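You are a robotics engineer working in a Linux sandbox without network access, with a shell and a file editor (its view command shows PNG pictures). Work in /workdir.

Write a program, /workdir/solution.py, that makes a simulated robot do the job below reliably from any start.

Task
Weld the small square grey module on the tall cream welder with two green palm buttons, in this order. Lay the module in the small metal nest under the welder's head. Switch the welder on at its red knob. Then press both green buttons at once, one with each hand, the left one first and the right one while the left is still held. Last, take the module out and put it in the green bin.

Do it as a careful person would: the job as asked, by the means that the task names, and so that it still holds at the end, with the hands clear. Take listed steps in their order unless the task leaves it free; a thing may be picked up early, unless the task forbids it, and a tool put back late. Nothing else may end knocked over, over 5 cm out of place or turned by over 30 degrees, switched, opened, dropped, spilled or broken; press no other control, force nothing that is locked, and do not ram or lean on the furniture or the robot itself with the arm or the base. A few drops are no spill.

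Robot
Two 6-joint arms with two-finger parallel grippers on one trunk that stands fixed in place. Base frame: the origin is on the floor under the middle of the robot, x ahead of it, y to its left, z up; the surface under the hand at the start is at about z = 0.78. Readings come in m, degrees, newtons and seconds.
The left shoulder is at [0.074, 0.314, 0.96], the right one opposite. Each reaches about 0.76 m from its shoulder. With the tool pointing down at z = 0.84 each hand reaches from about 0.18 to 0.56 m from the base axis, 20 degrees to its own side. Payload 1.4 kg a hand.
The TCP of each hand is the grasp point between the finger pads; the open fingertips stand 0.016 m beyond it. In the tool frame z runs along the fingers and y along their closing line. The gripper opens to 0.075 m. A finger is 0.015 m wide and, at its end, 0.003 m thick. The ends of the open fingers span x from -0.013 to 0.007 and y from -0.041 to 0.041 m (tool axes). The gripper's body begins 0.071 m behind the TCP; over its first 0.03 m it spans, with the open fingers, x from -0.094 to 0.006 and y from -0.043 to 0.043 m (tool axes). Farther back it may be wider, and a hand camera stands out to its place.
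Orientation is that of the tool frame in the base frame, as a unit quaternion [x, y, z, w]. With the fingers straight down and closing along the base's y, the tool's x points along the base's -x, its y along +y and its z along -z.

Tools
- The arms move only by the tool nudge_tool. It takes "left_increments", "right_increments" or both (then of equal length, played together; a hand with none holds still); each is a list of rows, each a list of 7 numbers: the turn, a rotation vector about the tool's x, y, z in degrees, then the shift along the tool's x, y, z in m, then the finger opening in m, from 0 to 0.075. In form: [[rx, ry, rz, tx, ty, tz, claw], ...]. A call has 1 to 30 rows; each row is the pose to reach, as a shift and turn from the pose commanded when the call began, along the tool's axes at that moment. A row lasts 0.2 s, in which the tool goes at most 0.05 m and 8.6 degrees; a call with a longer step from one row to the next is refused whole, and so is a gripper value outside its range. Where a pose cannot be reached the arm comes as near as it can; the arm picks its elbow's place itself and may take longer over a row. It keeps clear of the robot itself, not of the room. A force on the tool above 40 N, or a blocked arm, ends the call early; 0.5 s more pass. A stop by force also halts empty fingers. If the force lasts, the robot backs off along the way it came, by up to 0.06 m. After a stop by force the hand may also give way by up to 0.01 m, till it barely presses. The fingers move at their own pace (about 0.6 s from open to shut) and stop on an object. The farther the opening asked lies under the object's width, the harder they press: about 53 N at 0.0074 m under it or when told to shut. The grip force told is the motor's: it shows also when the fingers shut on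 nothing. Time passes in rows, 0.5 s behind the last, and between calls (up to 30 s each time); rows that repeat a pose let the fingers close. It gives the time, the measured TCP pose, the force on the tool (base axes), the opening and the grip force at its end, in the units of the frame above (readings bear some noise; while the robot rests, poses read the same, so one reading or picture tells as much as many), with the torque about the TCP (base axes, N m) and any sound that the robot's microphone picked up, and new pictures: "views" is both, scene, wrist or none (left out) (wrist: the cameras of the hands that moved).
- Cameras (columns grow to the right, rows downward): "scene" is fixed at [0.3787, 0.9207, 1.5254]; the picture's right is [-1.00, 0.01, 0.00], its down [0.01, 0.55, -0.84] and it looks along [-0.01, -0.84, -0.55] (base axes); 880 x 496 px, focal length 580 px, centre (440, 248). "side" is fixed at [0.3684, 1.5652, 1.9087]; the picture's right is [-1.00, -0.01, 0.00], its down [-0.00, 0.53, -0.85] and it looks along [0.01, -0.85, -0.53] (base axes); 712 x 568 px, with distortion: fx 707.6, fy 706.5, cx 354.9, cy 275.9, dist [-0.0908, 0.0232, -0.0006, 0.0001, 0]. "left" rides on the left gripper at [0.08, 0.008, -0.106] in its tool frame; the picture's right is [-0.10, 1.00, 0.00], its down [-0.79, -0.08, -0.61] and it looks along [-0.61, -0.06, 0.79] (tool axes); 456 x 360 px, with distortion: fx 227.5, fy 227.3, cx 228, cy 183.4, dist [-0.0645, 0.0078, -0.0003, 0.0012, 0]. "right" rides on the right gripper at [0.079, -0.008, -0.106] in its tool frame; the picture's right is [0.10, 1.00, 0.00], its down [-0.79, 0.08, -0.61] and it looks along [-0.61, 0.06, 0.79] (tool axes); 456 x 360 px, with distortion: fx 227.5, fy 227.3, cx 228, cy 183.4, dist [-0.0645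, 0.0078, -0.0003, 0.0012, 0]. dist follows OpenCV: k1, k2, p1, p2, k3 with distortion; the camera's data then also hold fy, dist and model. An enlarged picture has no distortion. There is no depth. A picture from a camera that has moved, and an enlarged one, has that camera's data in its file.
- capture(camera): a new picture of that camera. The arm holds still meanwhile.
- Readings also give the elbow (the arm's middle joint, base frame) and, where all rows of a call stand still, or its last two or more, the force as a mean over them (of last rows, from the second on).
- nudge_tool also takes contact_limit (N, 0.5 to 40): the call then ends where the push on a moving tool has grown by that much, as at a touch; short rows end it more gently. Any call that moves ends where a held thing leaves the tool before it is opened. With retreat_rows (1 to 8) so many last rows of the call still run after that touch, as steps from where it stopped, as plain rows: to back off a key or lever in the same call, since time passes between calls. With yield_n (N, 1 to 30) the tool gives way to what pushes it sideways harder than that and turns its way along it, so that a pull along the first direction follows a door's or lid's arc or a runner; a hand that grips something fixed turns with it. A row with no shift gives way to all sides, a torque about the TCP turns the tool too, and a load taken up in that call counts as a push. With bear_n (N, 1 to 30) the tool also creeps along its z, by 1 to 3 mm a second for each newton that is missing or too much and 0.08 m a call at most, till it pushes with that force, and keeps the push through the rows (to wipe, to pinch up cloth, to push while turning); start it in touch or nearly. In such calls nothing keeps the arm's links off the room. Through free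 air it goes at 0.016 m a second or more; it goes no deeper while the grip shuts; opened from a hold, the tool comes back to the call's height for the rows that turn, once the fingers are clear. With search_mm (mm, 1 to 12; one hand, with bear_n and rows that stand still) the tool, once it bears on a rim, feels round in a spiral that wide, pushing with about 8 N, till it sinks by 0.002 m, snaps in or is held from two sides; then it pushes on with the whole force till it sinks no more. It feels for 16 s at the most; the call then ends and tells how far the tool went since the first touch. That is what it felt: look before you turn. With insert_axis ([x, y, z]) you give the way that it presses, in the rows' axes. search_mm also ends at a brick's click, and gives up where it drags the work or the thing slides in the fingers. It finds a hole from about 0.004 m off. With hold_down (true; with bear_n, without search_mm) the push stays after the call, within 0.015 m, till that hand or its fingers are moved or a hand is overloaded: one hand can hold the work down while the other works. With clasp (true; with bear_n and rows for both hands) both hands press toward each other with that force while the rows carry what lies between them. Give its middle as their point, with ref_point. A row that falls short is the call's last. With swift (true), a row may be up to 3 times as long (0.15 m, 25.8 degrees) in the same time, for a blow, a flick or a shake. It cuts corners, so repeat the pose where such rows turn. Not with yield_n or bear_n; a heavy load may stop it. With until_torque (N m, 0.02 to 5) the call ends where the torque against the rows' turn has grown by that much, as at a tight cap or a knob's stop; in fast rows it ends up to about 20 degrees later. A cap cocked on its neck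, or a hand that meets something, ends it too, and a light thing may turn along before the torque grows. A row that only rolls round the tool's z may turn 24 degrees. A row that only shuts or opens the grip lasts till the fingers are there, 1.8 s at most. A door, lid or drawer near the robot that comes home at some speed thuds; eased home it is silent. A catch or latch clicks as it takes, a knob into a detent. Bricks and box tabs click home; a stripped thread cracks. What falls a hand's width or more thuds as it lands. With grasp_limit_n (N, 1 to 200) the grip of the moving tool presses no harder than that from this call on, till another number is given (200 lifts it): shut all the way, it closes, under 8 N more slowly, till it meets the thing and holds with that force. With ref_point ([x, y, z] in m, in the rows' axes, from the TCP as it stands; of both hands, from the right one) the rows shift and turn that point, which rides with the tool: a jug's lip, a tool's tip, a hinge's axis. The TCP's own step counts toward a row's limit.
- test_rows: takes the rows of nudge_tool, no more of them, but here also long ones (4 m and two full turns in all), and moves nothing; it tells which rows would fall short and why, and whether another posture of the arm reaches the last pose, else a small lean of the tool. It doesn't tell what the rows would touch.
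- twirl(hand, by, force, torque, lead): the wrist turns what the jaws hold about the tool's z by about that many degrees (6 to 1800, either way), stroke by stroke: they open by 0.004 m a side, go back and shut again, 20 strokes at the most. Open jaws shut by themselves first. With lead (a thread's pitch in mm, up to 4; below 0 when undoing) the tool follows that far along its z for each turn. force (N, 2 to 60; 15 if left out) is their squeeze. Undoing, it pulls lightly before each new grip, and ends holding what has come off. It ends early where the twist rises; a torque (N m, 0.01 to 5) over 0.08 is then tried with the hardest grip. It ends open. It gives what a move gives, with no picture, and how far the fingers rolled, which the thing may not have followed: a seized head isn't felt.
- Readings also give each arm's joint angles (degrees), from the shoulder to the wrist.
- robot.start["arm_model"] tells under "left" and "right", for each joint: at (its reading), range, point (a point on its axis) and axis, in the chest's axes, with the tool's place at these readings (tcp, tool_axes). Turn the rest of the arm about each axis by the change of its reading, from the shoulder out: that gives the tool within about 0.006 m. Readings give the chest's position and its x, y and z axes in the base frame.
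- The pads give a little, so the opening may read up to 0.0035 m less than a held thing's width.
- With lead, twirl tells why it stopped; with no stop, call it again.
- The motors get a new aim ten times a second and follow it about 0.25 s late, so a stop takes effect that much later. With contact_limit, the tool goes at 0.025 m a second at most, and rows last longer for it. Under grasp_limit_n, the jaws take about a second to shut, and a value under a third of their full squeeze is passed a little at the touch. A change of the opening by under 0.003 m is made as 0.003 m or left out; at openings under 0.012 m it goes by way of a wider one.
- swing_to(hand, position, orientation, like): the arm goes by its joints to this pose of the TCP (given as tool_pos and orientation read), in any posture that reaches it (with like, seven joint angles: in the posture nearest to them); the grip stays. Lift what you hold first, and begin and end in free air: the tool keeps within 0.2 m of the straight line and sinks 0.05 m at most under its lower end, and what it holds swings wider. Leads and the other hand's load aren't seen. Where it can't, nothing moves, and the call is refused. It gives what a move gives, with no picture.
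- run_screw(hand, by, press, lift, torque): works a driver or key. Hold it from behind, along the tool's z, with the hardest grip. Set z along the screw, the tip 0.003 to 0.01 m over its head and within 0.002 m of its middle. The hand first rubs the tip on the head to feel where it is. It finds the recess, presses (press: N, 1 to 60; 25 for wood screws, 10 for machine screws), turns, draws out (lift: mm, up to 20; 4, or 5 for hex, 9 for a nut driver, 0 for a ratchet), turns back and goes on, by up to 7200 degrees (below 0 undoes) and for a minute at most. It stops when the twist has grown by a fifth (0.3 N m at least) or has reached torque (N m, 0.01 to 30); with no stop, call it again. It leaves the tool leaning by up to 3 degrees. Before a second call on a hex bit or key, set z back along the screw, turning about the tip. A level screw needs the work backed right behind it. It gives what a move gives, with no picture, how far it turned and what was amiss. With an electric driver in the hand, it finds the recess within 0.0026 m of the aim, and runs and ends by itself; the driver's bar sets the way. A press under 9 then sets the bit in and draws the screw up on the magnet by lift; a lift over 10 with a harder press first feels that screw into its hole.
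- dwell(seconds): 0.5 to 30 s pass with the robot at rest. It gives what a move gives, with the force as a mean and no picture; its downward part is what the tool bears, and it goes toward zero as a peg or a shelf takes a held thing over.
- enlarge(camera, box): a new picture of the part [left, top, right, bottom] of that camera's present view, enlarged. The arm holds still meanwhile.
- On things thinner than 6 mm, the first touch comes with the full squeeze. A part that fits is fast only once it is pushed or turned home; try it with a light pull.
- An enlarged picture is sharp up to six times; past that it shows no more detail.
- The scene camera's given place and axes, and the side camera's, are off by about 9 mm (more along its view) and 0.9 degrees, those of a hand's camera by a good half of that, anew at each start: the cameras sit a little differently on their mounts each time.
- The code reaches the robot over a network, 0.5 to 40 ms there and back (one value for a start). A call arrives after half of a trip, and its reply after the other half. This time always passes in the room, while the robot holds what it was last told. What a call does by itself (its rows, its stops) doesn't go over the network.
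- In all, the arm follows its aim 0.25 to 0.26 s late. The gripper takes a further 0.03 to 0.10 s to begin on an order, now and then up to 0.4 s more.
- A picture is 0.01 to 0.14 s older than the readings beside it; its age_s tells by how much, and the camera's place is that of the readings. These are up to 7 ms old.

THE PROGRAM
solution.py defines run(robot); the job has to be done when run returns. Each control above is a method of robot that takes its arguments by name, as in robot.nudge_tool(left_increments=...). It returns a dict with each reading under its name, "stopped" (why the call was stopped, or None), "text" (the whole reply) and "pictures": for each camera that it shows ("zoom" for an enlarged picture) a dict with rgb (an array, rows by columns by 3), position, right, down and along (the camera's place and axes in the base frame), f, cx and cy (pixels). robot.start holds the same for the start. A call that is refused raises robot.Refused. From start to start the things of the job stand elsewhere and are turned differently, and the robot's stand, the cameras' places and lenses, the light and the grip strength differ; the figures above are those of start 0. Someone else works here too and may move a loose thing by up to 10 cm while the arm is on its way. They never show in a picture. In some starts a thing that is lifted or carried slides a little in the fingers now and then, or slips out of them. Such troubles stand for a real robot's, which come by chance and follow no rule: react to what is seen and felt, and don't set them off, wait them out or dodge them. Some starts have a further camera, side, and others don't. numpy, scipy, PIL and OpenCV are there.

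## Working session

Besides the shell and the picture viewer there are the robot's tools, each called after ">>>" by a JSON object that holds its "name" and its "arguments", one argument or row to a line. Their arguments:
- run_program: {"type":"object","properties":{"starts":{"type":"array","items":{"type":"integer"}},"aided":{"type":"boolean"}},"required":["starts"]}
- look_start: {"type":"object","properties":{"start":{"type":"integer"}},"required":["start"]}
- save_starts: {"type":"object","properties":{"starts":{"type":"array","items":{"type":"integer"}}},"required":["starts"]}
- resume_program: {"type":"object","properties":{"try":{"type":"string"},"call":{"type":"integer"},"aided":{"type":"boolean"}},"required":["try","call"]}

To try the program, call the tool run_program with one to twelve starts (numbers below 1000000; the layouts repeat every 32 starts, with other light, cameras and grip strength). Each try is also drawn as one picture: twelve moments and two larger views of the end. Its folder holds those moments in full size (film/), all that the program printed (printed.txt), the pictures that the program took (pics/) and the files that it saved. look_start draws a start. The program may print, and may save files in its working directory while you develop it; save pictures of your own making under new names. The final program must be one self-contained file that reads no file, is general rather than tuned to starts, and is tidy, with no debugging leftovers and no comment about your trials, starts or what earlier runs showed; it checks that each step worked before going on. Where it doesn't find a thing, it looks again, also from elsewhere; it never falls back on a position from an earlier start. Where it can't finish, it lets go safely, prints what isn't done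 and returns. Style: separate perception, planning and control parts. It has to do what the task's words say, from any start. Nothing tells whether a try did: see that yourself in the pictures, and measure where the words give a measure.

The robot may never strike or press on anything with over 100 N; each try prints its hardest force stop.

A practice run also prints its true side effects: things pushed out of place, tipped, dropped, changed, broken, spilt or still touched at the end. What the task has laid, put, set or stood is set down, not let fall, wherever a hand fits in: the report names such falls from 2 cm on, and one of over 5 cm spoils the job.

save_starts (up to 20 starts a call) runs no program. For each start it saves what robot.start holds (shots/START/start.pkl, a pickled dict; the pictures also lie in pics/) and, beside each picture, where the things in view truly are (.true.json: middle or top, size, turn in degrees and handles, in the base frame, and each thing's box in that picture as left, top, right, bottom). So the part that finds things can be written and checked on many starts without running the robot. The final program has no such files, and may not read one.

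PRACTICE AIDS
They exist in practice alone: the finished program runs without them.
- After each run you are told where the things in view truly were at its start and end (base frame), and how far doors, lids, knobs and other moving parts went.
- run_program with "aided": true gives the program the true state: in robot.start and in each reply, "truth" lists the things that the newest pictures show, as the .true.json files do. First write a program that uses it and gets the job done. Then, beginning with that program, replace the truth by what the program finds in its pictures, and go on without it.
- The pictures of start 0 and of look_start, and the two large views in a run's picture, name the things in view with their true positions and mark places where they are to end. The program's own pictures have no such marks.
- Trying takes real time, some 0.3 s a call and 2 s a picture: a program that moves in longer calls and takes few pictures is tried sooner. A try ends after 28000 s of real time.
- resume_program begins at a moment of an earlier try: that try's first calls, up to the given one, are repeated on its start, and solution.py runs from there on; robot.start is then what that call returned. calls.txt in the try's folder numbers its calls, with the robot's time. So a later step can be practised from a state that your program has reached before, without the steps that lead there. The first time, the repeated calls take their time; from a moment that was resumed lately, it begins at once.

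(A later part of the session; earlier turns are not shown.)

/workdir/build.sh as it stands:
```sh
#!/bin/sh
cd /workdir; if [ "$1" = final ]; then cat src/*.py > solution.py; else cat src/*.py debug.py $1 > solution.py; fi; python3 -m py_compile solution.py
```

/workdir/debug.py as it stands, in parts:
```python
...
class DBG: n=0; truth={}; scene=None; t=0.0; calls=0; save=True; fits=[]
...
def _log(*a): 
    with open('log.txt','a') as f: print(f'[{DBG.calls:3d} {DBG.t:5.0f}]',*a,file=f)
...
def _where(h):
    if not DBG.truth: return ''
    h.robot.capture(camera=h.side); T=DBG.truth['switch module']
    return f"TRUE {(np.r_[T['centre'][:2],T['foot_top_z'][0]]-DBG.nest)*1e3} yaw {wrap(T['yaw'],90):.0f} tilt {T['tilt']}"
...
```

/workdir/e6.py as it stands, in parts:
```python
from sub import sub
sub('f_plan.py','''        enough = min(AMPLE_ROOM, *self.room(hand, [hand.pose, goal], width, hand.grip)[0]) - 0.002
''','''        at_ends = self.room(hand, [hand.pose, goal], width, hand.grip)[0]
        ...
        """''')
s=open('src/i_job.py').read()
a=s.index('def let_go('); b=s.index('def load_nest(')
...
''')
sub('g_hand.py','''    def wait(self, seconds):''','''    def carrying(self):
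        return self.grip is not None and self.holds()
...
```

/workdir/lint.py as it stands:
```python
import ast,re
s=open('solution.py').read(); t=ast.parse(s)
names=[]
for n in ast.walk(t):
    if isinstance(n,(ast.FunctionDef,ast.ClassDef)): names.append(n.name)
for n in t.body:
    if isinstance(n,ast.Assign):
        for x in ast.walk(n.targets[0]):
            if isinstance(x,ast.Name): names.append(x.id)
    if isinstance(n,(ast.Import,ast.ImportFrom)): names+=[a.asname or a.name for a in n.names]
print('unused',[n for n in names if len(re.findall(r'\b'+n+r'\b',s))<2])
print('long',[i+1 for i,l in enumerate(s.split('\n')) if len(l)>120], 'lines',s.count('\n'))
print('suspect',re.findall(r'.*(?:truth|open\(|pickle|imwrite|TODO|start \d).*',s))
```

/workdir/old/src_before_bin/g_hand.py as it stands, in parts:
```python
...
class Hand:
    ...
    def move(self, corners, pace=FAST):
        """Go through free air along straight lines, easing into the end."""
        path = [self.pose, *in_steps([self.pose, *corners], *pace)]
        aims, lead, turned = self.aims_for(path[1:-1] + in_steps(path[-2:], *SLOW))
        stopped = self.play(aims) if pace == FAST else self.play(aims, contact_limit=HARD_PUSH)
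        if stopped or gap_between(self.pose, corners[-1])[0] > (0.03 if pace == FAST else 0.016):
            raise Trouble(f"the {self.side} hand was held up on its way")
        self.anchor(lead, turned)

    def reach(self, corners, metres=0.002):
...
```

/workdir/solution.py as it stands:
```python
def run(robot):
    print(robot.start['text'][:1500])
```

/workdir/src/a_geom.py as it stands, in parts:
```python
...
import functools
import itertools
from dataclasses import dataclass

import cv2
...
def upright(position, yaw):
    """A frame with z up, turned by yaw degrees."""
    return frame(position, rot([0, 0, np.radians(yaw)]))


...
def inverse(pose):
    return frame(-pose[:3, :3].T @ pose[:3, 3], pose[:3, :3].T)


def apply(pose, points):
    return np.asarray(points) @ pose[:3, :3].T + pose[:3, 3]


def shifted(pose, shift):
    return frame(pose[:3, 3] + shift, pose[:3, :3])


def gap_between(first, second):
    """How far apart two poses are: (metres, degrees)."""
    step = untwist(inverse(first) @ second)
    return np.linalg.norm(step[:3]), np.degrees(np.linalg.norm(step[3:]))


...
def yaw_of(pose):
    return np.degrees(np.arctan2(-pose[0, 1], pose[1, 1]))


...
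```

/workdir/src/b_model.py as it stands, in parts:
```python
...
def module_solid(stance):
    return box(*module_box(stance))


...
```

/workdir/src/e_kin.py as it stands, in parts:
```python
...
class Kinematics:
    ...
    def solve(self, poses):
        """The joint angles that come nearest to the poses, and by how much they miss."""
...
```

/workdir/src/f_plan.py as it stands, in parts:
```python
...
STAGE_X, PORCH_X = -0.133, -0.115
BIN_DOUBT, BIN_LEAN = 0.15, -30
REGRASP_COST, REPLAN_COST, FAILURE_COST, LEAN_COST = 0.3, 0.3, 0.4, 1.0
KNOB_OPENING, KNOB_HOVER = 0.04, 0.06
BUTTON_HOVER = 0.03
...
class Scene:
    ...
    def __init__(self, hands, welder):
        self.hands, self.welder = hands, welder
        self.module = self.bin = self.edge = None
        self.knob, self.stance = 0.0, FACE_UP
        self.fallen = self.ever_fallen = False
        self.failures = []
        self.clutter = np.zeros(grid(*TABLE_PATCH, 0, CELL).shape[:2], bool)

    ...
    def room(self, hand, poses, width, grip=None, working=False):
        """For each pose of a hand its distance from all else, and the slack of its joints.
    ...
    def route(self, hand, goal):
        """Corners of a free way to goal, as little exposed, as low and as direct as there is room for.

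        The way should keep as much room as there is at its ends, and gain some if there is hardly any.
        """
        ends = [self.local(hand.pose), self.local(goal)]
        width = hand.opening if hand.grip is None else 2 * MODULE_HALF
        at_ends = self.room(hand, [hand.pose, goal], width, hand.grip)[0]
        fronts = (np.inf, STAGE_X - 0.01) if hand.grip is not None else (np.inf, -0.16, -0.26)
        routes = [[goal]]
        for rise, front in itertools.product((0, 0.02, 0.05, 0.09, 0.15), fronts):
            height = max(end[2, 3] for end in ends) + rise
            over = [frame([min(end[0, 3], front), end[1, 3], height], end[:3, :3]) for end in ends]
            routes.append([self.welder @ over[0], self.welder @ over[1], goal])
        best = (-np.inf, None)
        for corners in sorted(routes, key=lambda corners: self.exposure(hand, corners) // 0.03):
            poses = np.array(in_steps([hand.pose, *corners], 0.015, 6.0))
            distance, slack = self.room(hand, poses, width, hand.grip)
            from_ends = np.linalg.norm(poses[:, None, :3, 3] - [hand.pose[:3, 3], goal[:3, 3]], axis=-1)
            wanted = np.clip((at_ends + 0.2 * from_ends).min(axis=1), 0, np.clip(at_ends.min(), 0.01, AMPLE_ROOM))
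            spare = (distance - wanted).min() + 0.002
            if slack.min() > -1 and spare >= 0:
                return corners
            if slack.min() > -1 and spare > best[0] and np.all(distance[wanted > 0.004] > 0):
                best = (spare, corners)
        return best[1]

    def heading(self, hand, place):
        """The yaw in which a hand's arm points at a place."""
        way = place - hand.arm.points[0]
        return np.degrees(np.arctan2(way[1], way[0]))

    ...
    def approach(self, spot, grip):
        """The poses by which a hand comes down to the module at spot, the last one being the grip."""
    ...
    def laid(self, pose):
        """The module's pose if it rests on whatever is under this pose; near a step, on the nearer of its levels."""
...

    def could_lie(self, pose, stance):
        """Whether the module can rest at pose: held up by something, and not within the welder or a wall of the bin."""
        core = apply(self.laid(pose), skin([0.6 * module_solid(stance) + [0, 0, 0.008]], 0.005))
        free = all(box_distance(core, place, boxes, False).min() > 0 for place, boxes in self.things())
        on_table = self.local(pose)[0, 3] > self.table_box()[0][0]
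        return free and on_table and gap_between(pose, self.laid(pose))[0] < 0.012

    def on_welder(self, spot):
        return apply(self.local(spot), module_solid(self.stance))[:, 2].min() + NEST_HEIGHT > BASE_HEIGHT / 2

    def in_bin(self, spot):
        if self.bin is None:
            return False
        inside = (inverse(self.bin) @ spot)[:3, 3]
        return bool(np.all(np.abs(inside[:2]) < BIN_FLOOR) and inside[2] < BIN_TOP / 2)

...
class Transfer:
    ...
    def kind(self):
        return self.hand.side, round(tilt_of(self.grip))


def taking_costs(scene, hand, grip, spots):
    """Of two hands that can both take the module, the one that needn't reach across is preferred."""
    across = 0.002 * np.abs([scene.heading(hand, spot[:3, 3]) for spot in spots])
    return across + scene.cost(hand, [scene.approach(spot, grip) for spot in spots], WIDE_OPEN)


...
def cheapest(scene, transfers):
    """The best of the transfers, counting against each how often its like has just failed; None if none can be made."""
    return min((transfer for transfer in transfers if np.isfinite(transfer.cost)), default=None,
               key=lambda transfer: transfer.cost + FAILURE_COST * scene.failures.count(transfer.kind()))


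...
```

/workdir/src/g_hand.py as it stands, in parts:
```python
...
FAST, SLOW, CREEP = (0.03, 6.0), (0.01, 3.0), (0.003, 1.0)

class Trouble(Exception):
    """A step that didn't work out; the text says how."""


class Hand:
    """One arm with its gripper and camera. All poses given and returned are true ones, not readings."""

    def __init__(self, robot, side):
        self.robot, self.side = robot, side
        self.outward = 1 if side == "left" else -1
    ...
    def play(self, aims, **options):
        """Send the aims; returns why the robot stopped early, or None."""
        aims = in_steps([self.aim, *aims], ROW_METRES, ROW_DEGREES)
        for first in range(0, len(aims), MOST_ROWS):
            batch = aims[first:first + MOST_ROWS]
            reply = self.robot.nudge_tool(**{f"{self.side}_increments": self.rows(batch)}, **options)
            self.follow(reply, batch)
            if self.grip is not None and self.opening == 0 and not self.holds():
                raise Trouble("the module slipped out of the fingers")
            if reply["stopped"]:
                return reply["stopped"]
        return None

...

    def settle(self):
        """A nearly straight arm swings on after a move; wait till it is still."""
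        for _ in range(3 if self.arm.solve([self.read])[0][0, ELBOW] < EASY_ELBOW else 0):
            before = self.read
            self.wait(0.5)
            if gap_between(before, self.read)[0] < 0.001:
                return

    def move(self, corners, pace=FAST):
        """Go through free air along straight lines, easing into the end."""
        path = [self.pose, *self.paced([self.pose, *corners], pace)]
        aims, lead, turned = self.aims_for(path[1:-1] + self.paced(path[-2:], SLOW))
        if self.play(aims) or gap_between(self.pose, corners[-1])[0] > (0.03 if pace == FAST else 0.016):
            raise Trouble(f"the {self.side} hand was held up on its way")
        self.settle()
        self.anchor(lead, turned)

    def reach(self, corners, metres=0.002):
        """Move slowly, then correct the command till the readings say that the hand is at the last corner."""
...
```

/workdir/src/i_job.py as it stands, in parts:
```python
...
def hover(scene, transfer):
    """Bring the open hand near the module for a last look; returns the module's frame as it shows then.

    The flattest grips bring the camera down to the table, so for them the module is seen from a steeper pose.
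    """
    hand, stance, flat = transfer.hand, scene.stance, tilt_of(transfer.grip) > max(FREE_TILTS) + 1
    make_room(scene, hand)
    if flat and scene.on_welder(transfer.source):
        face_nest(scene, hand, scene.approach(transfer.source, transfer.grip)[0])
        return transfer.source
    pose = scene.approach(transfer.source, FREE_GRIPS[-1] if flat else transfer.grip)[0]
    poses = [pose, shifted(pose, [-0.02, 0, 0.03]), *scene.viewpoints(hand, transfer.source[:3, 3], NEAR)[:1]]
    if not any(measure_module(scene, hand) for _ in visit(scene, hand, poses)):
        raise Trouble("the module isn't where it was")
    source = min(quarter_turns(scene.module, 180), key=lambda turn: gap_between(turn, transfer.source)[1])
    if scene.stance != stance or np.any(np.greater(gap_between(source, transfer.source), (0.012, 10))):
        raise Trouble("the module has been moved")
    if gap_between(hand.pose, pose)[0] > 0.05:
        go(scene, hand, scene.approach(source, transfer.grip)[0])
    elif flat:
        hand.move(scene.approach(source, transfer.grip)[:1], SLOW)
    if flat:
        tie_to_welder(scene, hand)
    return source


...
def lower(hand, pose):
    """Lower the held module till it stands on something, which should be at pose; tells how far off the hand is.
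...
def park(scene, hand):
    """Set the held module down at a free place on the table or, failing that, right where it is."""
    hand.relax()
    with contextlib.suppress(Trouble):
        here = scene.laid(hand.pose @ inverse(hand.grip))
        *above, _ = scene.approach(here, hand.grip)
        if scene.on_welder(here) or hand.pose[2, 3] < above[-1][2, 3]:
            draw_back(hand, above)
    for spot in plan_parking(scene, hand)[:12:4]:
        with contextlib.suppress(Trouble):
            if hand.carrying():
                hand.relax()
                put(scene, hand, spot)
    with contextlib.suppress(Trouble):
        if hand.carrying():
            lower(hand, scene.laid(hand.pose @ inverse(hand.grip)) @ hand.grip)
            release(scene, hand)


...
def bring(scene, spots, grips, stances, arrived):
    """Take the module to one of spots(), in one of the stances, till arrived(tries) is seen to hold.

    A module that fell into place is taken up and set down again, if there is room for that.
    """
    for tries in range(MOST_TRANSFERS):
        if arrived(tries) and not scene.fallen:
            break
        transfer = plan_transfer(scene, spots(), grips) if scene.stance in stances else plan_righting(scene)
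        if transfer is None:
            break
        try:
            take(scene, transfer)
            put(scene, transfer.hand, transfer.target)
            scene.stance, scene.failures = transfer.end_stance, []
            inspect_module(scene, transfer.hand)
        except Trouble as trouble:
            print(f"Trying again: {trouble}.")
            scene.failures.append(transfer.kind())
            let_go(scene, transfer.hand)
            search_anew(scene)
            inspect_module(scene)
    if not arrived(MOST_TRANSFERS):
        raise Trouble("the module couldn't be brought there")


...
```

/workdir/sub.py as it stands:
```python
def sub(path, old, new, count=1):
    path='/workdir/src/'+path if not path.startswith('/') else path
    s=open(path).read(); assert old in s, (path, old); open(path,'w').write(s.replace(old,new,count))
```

>>> {"name": "resume_program", "arguments": {
  "try": "041_start153",
  "call": 69,
  "aided": true
}}

```text
start 153: the program ran to its end; ended at 99 s after 0 calls; force stops 0; side effects: none; picture: runs/045_start153/film.png
truly, at the start (base frame, m): switch module middle [0.519, 0.292, 0.79], turned 123.0 degrees; ultrasonic welder nest top [0.64, 0.0, 0.825], turned -90.0 degrees; ultrasonic welder power switch middle [0.589, 0.0, 1.07], turned to -0.0 degrees (shut 0.0, open 90.0); ultrasonic welder left palm button middle [0.59, 0.115, 0.822], slid to -0.0 (shut 0.0, open 0.004); ultrasonic welder right palm button middle [0.59, -0.115, 0.822], slid to -0.0 (shut 0.0, open 0.004); parts bin middle [0.597, -0.281, 0.81], turned -146.0 degrees; insulating tape middle [0.605, 0.36, 0.789], turned 0.0 degrees; ultrasonic welder tool middle [0.64, 0.0, 0.91], slid to -0.0 (shut 0.0, open 0.012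); ultrasonic welder ram middle [0.64, 0.0, 1.008], slid to -0.0 (shut 0.0, open 0.06)
truly, at the end (base frame, m): switch module middle [0.495, 0.224, 0.79], turned 120.0 degrees; ultrasonic welder nest top [0.64, 0.0, 0.825], turned -90.0 degrees; ultrasonic welder power switch middle [0.589, 0.0, 1.07], turned to -0.0 degrees (shut 0.0, open 90.0); ultrasonic welder left palm button middle [0.59, 0.115, 0.822], slid to -0.0 (shut 0.0, open 0.004); ultrasonic welder right palm button middle [0.59, -0.115, 0.822], slid to -0.0 (shut 0.0, open 0.004); parts bin middle [0.597, -0.281, 0.81], turned -146.0 degrees; insulating tape middle [0.605, 0.36, 0.789], turned 0.0 degrees; ultrasonic welder tool middle [0.64, 0.0, 0.91], slid to -0.0 (shut 0.0, open 0.012); ultrasonic welder ram middle [0.64, 0.0, 1.008], slid to -0.0 (shut 0.0, open 0.06)
truly, parts that move: ultrasonic welder power switch turns from 0 (shut) to 90 (open) degrees: -0 at the start, -0 to -0 on the way, -0 at the end; ultrasonic welder left palm button slides from 0 (shut) to 4 (open) mm: -0 at the start, -0 to -0 on the way, -0 at the end; ultrasonic welder right palm button slides from 0 (shut) to 4 (open) mm: -0 at the start, -0 to -0 on the way, -0 at the end; ultrasonic welder tool slides from 0 (shut) to 12 (open) mm: -0 at the start, -0 to -0 on the way, -0 at the end; ultrasonic welder ram slides from 0 (shut) to 60 (open) mm: -0 at the start, -0 to -0 on the way, -0 at the end
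t: 99.0
left_tool_pos: [0.3042, 0.3982, 0.9966]
left_orientation: [-0.012, 0.993, 0.0, 0.118]
left_wrist_force: [0.4, -0.5, 0.0]
left_torque: [0.04, 0.0, -0.02]
left_grip_width: 0.0749
left_grasp_force: 0.1
left_joint angles: [-21.7, -4.4, 0.0, 104.2, 67.6, 85.2, -19.7]
left_elbow: [0.0601, 0.3, 1.223]
right_tool_pos: [0.4687, 0.2006, 0.8165]
right_orientation: [-0.266, 0.898, 0.086, 0.339]
right_wrist_force: [6.0, 8.5, -2.7]
right_torque: [-0.08, 0.05, 0.02]
right_grip_width: 0.0749
right_grasp_force: 0.0
right_joint angles: [53.5, 78.1, 0.0, 22.5, 40.8, 104.7, 15.4]
right_elbow: [0.2251, -0.0762, 1.0149]
right joints allow a turn about the tool's z of: [100.0, -10.0]
chest position: [0.0, -0.0, 0.9601]
chest axes: [[1.0, 0.0, 0.0], [0.0, 1.0, 0.0], [0.0, 0.0, 1.0]]
stops so far: 1
stopped in row 24 (right hand): the arm was blocked; the commanded pose is now the measured one
```

```bash
cd /workdir && python3 - <<'E'
from sub import sub
sub('g_hand.py','''class Trouble(Exception):
    """A step that didn't work out; the text says how."""
''','''class Trouble(Exception):
    """A step that didn't work out; the text says how, and blame how much that tells against its plan."""
    blame = 1.0


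class Mishap(Trouble):
    """A trouble that comes by chance."""
    blame = 0.2
''')
sub('g_hand.py','raise Trouble("the module slipped out','raise Mishap("the module slipped out')
sub('i_job.py','raise Trouble("the module isn\'t where it was")','raise Mishap("the module isn\'t where it was")')
sub('i_job.py','raise Trouble("the module has been moved")','raise Mishap("the module has been moved")')
sub('i_job.py','''            scene.stance, scene.failures = transfer.end_stance, []
''','''            scene.stance, scene.failures = transfer.end_stance, Counter()
''')
sub('i_job.py','scene.failures.append(transfer.kind())','scene.failures[transfer.kind()] += trouble.blame')
sub('f_plan.py','self.failures = []','self.failures = Counter()')
sub('f_plan.py','scene.failures.count(transfer.kind())','scene.failures[transfer.kind()]')
sub('a_geom.py','import itertools\n','import itertools\nfrom collections import Counter\n')
sub('f_plan.py','''    across = 0.002 * np.abs([scene.heading(hand, spot[:3, 3]) for spot in spots])
    return across + scene.cost''','''    headings = np.abs([scene.heading(hand, spot[:3, 3]) for spot in spots])
    across = 0.002 * headings + 0.04 * np.maximum(headings - FAR_ACROSS, 0)
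    return across + scene.cost''')
sub('f_plan.py','BIN_DOUBT, BIN_LEAN = 0.15, -30\n','BIN_DOUBT, BIN_LEAN = 0.15, -30\nFAR_ACROSS = 40.0\n')
sub('f_plan.py','''        The way should keep as much room as there is at its ends, and gain some if there is hardly any.
''','''        The way should keep as much room as there is at its ends, gain some if there is hardly any, and not take
        the joints to their limits.
''')
sub('f_plan.py','''        at_ends = self.room(hand, [hand.pose, goal], width, hand.grip)[0]
''','''        at_ends, end_slack = self.room(hand, [hand.pose, goal], width, hand.grip)
''')
sub('f_plan.py','''            spare = (distance - wanted).min() + 0.002
''','''            spare = min((distance - wanted).min(), 0.05 * (slack.min() - min(*end_slack, 0))) + 0.002
''')
sub('g_hand.py','''    def settle(self):
        """A nearly straight arm swings on after a move; wait till it is still."""
        for _ in range(3 if self.arm.solve([self.read])[0][0, ELBOW] < EASY_ELBOW else 0):
''','''    def stretched(self):
        """Whether the arm is so straight that it swings on after a move and comes to rest well off its aim."""
        return self.arm.solve([self.read])[0][0, ELBOW] < EASY_ELBOW

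    def settle(self):
        for _ in range(3 if self.stretched() else 0):
''')
sub('g_hand.py','''        if self.play(aims) or gap_between(self.pose, corners[-1])[0] > (0.03 if pace == FAST else 0.016):
            raise Trouble(f"the {self.side} hand was held up on its way")
        self.settle()
        self.anchor''','''        stopped = self.play(aims)
        self.settle()
        if stopped or gap_between(self.pose, corners[-1])[0] > (0.03 if pace == FAST or self.stretched() else 0.016):
            raise Trouble(f"the {self.side} hand was held up on its way")
        self.anchor''')
sub('i_job.py','''        here = scene.laid(hand.pose @ inverse(hand.grip))
        *above, _ = scene.approach(here, hand.grip)
        if scene.on_welder(here)''','''        here = scene.lowered(hand.pose @ inverse(hand.grip))
        *above, _ = scene.approach(here, hand.grip)
        if scene.on_welder(here)''')
sub('i_job.py','''            lower(hand, scene.laid(hand.pose @ inverse(hand.grip)) @ hand.grip)''','''            lower(hand, scene.lowered(hand.pose @ inverse(hand.grip)) @ hand.grip)''')
sub('f_plan.py','''    def could_lie(self''','''    def lowered(self, pose):
        """The module's pose if it comes straight down from this one, without turning, till it touches."""
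        return shifted(pose, [0, 0, self.laid(pose)[2, 3] - apply(pose, module_solid(self.stance))[:, 2].min()])

    def could_lie(self''')
E
./build.sh final && python3 lint.py; grep -n "def park" -A22 src/i_job.py; grep -n "def approach" -A12 src/f_plan.py
```

```text
unused []
long [] lines 2049
suspect []
140:def park(scene, hand):
141-    """Set the held module down at a free place on the table or, failing that, right where it is."""
142-    hand.relax()
143-    with contextlib.suppress(Trouble):
144-        here = scene.lowered(hand.pose @ inverse(hand.grip))
145-        *above, _ = scene.approach(here, hand.grip)
146-        if scene.on_welder(here) or hand.pose[2, 3] < above[-1][2, 3]:
147-            draw_back(hand, above)
148-    for spot in plan_parking(scene, hand)[:12:4]:
149-        with contextlib.suppress(Trouble):
150-            if hand.carrying():
151-                hand.relax()
152-                put(scene, hand, spot)
153-    with contextlib.suppress(Trouble):
154-        if hand.carrying():
155-            lower(hand, scene.lowered(hand.pose @ inverse(hand.grip)) @ hand.grip)
156-            release(scene, hand)
157-
158-
159-def let_go(scene, hand):
160-    """After trouble: set the module down if it is still held, and raise the open hand."""
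161-    if hand.carrying():
162-        park(scene, hand)
189:    def approach(self, spot, grip):
190-        """The poses by which a hand comes down to the module at spot, the last one being the grip."""
191-        pose = spot @ grip
192-        if self.on_welder(spot):
193-            lifted = shifted(pose, [0, 0, 0.016])
194-            back = max(self.local(spot)[0, 3] - PORCH_X, 0.05)
195-            return [shifted(lifted, -back * spot[:3, 0]), lifted, pose]
196-        height = BIN_TOP + 0.03 if self.in_bin(spot) else 0.036
197-        return [shifted(pose, [0, 0, height * part]) for part in (1, 0)]
198-
199-    def laid(self, pose):
200-        """The module's pose if it rests on whatever is under this pose; near a step, on the nearer of its levels."""
201-        x, y, z = self.local(pose)[:3, 3]
```

```bash
cd /workdir && python3 - <<'E'
from sub import sub
sub('f_plan.py','''            return [shifted(lifted, -back * spot[:3, 0]), lifted, pose]''','''            return [shifted(lifted, apply(upright((0, 0, 0), yaw_of(spot)), [-back, 0, 0])), lifted, pose]''')
E
cat > x9.py <<'E'

_sd=set_down
DBG.forced=0
def set_down(scene,hand,spot,tolerance):
    if scene.in_bin(spot) and DBG.forced<2:
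        DBG.forced+=1
        *above,down=scene.approach(spot,hand.grip)
        hand.reach(above[-1:],0.004)
        if DBG.forced==1: lower(hand,down)
        _log('FORCED',_where(hand))
        raise Mishap('forced')
    return _sd(scene,hand,spot,tolerance)
E
./build.sh x9.py
```

```text
(no output)
```

>>> {"name": "run_program", "arguments": {
  "starts": [14,8,153,9],
  "aided": true
}}

```text
start 14: the program ran to its end; ended at 469 s after 336 calls; force stops 0; side effects: none; picture: runs/046_start14/film.png
truly, at the start (base frame, m): switch module middle [0.588, 0.388, 0.79], turned 94.0 degrees; ultrasonic welder nest top [0.64, 0.1, 0.825], turned -90.0 degrees; ultrasonic welder power switch middle [0.589, 0.1, 1.07], turned to -0.0 degrees (shut 0.0, open 90.0); ultrasonic welder left palm button middle [0.59, 0.215, 0.822], slid to -0.0 (shut 0.0, open 0.004); ultrasonic welder right palm button middle [0.59, -0.015, 0.822], slid to -0.0 (shut 0.0, open 0.004); parts bin middle [0.755, -0.2, 0.81], turned 0.0 degrees; cross screwdriver middle [0.6, -0.63, 0.795], turned 15.0 degrees; insulating tape middle [0.715, 0.46, 0.789], turned 0.0 degrees
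truly, at the end (base frame, m): switch module middle [0.743, -0.201, 0.794], turned 90.0 degrees; ultrasonic welder nest top [0.64, 0.1, 0.825], turned -90.0 degrees; ultrasonic welder power switch middle [0.589, 0.1, 1.07], turned to 90.0 degrees (shut 0.0, open 90.0); ultrasonic welder left palm button middle [0.59, 0.215, 0.822], slid to -0.0 (shut 0.0, open 0.004); ultrasonic welder right palm button middle [0.59, -0.015, 0.822], slid to -0.0 (shut 0.0, open 0.004); parts bin middle [0.755, -0.2, 0.81], turned 0.0 degrees; cross screwdriver middle [0.6, -0.63, 0.795], turned 15.0 degrees
truly, parts that move: ultrasonic welder power switch turns from 0 (shut) to 90 (open) degrees: -0 at the start, -0 to 90 on the way, 90 at the end; ultrasonic welder left palm button slides from 0 (shut) to 4 (open) mm: -0 at the start, -0 to 4 on the way, -0 at the end; ultrasonic welder right palm button slides from 0 (shut) to 4 (open) mm: -0 at the start, -0 to 4 on the way, -0 at the end; ultrasonic welder tool slides from 0 (shut) to 12 (open) mm: -0 at the start, -0 to 6.8 on the way, -0 at the end; ultrasonic welder ram slides from 0 (shut) to 60 (open) mm: -0 at the start, -0 to 60 on the way, -0 at the end; screw station power switch turns from 0 (shut) to 90 (open) degrees: -0 at the start, -0 to -0 on the way, -0 at the end
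Done: lay the module in the nest.
Done: switch the welder on.
Done: press both green buttons.
Trying again: forced.
Trying again: forced.
Done: put the module in the green bin.

start 8: the program ran to its end; ended at 528 s after 367 calls; force stops 0; side effects: none; picture: runs/046_start8/film.png
truly, at the start (base frame, m): switch module middle [0.607, 0.337, 0.79], turned -166.0 degrees; ultrasonic welder nest top [0.64, 0.1, 0.825], turned -90.0 degrees; ultrasonic welder power switch middle [0.589, 0.1, 1.07], turned to -0.0 degrees (shut 0.0, open 90.0); ultrasonic welder left palm button middle [0.59, 0.215, 0.822], slid to -0.0 (shut 0.0, open 0.004); ultrasonic welder right palm button middle [0.59, -0.015, 0.822], slid to -0.0 (shut 0.0, open 0.004); parts bin middle [0.75, -0.2, 0.81], turned 0.0 degrees; cross screwdriver middle [0.6, -0.63, 0.795], turned 15.0 degrees; insulating tape middle [0.71, 0.46, 0.789], turned 0.0 degrees
truly, at the end (base frame, m): switch module middle [0.729, -0.204, 0.794], turned 180.0 degrees; ultrasonic welder nest top [0.64, 0.1, 0.825], turned -90.0 degrees; ultrasonic welder power switch middle [0.589, 0.1, 1.07], turned to 90.0 degrees (shut 0.0, open 90.0); ultrasonic welder left palm button middle [0.59, 0.215, 0.822], slid to -0.0 (shut 0.0, open 0.004); ultrasonic welder right palm button middle [0.59, -0.015, 0.822], slid to -0.0 (shut 0.0, open 0.004); parts bin middle [0.75, -0.2, 0.81], turned 0.0 degrees; cross screwdriver middle [0.6, -0.63, 0.795], turned 15.0 degrees
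truly, parts that move: ultrasonic welder power switch turns from 0 (shut) to 90 (open) degrees: -0 at the start, -0 to 90 on the way, 90 at the end; ultrasonic welder left palm button slides from 0 (shut) to 4 (open) mm: -0 at the start, -0 to 4 on the way, -0 at the end; ultrasonic welder right palm button slides from 0 (shut) to 4 (open) mm: -0 at the start, -0 to 4 on the way, -0 at the end; ultrasonic welder tool slides from 0 (shut) to 12 (open) mm: -0 at the start, -0 to 6.8 on the way, -0 at the end; ultrasonic welder ram slides from 0 (shut) to 60 (open) mm: -0 at the start, -0 to 60 on the way, -0 at the end; screw station power switch turns from 0 (shut) to 90 (open) degrees: -0 at the start, -0 to -0 on the way, -0 at the end
Trying again: the module isn't where it was.
Done: lay the module in the nest.
Done: switch the welder on.
Done: press both green buttons.
Trying again: the module slipped out of the fingers.
Trying again: forced.
Trying again: forced.
Done: put the module in the green bin.

start 153: the program ran to its end; ended at 435 s after 280 calls; force stops 0; side effects: none; picture: runs/046_start153/film.png
truly, at the start (base frame, m): switch module middle [0.519, 0.292, 0.79], turned 123.0 degrees; ultrasonic welder nest top [0.64, 0.0, 0.825], turned -90.0 degrees; ultrasonic welder power switch middle [0.589, 0.0, 1.07], turned to -0.0 degrees (shut 0.0, open 90.0); ultrasonic welder left palm button middle [0.59, 0.115, 0.822], slid to -0.0 (shut 0.0, open 0.004); ultrasonic welder right palm button middle [0.59, -0.115, 0.822], slid to -0.0 (shut 0.0, open 0.004); parts bin middle [0.597, -0.281, 0.81], turned -146.0 degrees; insulating tape middle [0.605, 0.36, 0.789], turned 0.0 degrees; ultrasonic welder tool middle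 [0.64, 0.0, 0.91], slid to -0.0 (shut 0.0, open 0.012); ultrasonic welder ram middle [0.64, 0.0, 1.008], slid to -0.0 (shut 0.0, open 0.06)
truly, at the end (base frame, m): switch module middle [0.609, -0.299, 0.794], turned 49.0 degrees; ultrasonic welder nest top [0.64, 0.0, 0.825], turned -90.0 degrees; ultrasonic welder power switch middle [0.589, 0.0, 1.07], turned to 90.0 degrees (shut 0.0, open 90.0); ultrasonic welder left palm button middle [0.59, 0.115, 0.822], slid to -0.0 (shut 0.0, open 0.004); ultrasonic welder right palm button middle [0.59, -0.115, 0.822], slid to -0.0 (shut 0.0, open 0.004); parts bin middle [0.597, -0.281, 0.81], turned -146.0 degrees; insulating tape middle [0.605, 0.36, 0.789], turned 0.0 degrees
truly, parts that move: ultrasonic welder power switch turns from 0 (shut) to 90 (open) degrees: -0 at the start, -0 to 90 on the way, 90 at the end; ultrasonic welder left palm button slides from 0 (shut) to 4 (open) mm: -0 at the start, -0 to 4 on the way, -0 at the end; ultrasonic welder right palm button slides from 0 (shut) to 4 (open) mm: -0 at the start, -0 to 4 on the way, -0 at the end; ultrasonic welder tool slides from 0 (shut) to 12 (open) mm: -0 at the start, -0 to 6.8 on the way, -0 at the end; ultrasonic welder ram slides from 0 (shut) to 60 (open) mm: -0 at the start, -0 to 60 on the way, -0 at the end
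Done: lay the module in the nest.
Done: switch the welder on.
Done: press both green buttons.
Trying again: forced.
Trying again: forced.
Done: put the module in the green bin.

start 9: the program ran to its end; ended at 508 s after 340 calls; force stops 0; side effects: none; picture: runs/046_start9/film.png
truly, at the start (base frame, m): switch module middle [0.671, 0.304, 0.79], turned 36.0 degrees; ultrasonic welder nest top [0.69, 0.05, 0.825], turned -90.0 degrees; ultrasonic welder power switch middle [0.639, 0.05, 1.07], turned to -0.0 degrees (shut 0.0, open 90.0); ultrasonic welder left palm button middle [0.64, 0.165, 0.822], slid to -0.0 (shut 0.0, open 0.004); ultrasonic welder right palm button middle [0.64, -0.065, 0.822], slid to -0.0 (shut 0.0, open 0.004); parts bin middle [0.689, -0.236, 0.81], turned 119.0 degrees; insulating tape middle [0.66, 0.41, 0.789], turned 0.0 degrees; ultrasonic welder tool middle [0.69, 0.05, 0.91], slid to -0.0 (shut 0.0, open 0.012); ultrasonic welder ram middle [0.69, 0.05, 1.008], slid to -0.0 (shut 0.0, open 0.06)
truly, at the end (base frame, m): switch module middle [0.693, -0.215, 0.794], turned 29.0 degrees; ultrasonic welder nest top [0.69, 0.05, 0.825], turned -90.0 degrees; ultrasonic welder power switch middle [0.639, 0.05, 1.07], turned to 90.0 degrees (shut 0.0, open 90.0); ultrasonic welder left palm button middle [0.64, 0.165, 0.822], slid to -0.0 (shut 0.0, open 0.004); ultrasonic welder right palm button middle [0.64, -0.065, 0.822], slid to -0.0 (shut 0.0, open 0.004); parts bin middle [0.689, -0.236, 0.81], turned 119.0 degrees; insulating tape middle [0.66, 0.41, 0.789], turned 0.0 degrees
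truly, parts that move: ultrasonic welder power switch turns from 0 (shut) to 90 (open) degrees: -0 at the start, -0 to 90 on the way, 90 at the end; ultrasonic welder left palm button slides from 0 (shut) to 4 (open) mm: -0 at the start, -0 to 4 on the way, -0 at the end; ultrasonic welder right palm button slides from 0 (shut) to 4 (open) mm: -0 at the start, -0 to 4 on the way, -0 at the end; ultrasonic welder tool slides from 0 (shut) to 12 (open) mm: -0 at the start, -0 to -0 on the way, -0 at the end; ultrasonic welder ram slides from 0 (shut) to 60 (open) mm: -0 at the start, -0 to -0 on the way, -0 at the end
Done: lay the module in the nest.
Done: switch the welder on.
Done: press both green buttons.
Trying again: forced.
Trying again: forced.
Done: put the module in the green bin.
```

```bash
cd /workdir && cat build.sh && ./build.sh final && python3 lint.py && wc -l solution.py && ls old && ls | head -100
```

```text
#!/bin/sh
cd /workdir; if [ "$1" = final ]; then cat src/*.py > solution.py; else cat src/*.py debug.py $1 > solution.py; fi; python3 -m py_compile solution.py
unused []
long [] lines 2049
suspect []
2049 solution.py
b_model0.py
exp.py
final_036.py
final_041.py
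geo.py
k1.py
s1.py
s2.py
s3.py
s4.py
s5.py
s6.py
s7.py
src0
src_027
src_030
src_035
src_036
src_039
src_041
src_041pre
src_before_bin
src_ctx3
__pycache__
ba.py
build.sh
debug.py
dev.py
dump.py
e1.py
e2.py
e3.py
e4.py
e5.py
e6.py
exp.py
geo.py
geo2.py
geo3.py
geo4.py
geo5.py
lg.sh
lib.py
lint.py
mont.py
old
pics
runs
shots
slips.py
sm.sh
solution.py
src
start0
sub.py
t1.py
t10.py
t11.py
t12.py
t13.py
t14.py
t15.py
t16.py
t17.py
t18.py
t19.py
t2.py
t20.py
t21.py
t22.py
t23.py
t24.py
t25.py
t26.py
t27.py
t3.py
t30.py
t31.py
t32.py
t33.py
t34.py
t35.py
t36.py
t37.py
t38.py
t39.py
t4.py
t40.py
t41.py
t42.py
t43.py
t44.py
t45.py
t46.py
t47.py
t48.py
t49.py
t5.py
t50.py
t51.py
t52.py
t53.py
t54.py
t55.py
t56.py
t57.py
t58.py
t59.py
t6.py
t60.py
t61.py
t62.py
t63.py
t64.py
t7.py
t8.py
t9.py
tmp
x1.py
x2.py
x3.py
x4.py
x5.py
```

```bash
cd /workdir && cp solution.py old/final_047.py && cp -r src old/src_047 && cat sm.sh lg.sh
```

```text
#!/bin/sh
# sm.sh RUNNO : one short block per start
for d in /workdir/runs/$1_start*; do echo "== $(basename $d) $(tail -1 $d/log.txt)"; grep -hE 'PLAN|Trying|Stopped|STOPPED|wasn|TEXT' $d/log.txt | sed 's/  */ /g; s/\[ /[/g; s/edge -0.[0-9]*//; s/\(\.[0-9]\)[0-9]\{3,\}/\1/g; s/TEXT heard: //; s/the force on the tool changed.*//' | cut -c1-130 | awk '{ if ($0 ~ /\] (click|thud)/) {printf "%s; ", $0; f=1} else { if(f) print ""; f=0; print } } END{if(f) print ""}'; done
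#!/bin/sh
# lg.sh run [pattern]
grep -hE "${2:-.}" /workdir/runs/$1*/log.txt | sed 's/  */ /g; s/\[ /[/g; s/the force on the tool changed.*//' | cut -c1-${3:-200}
```

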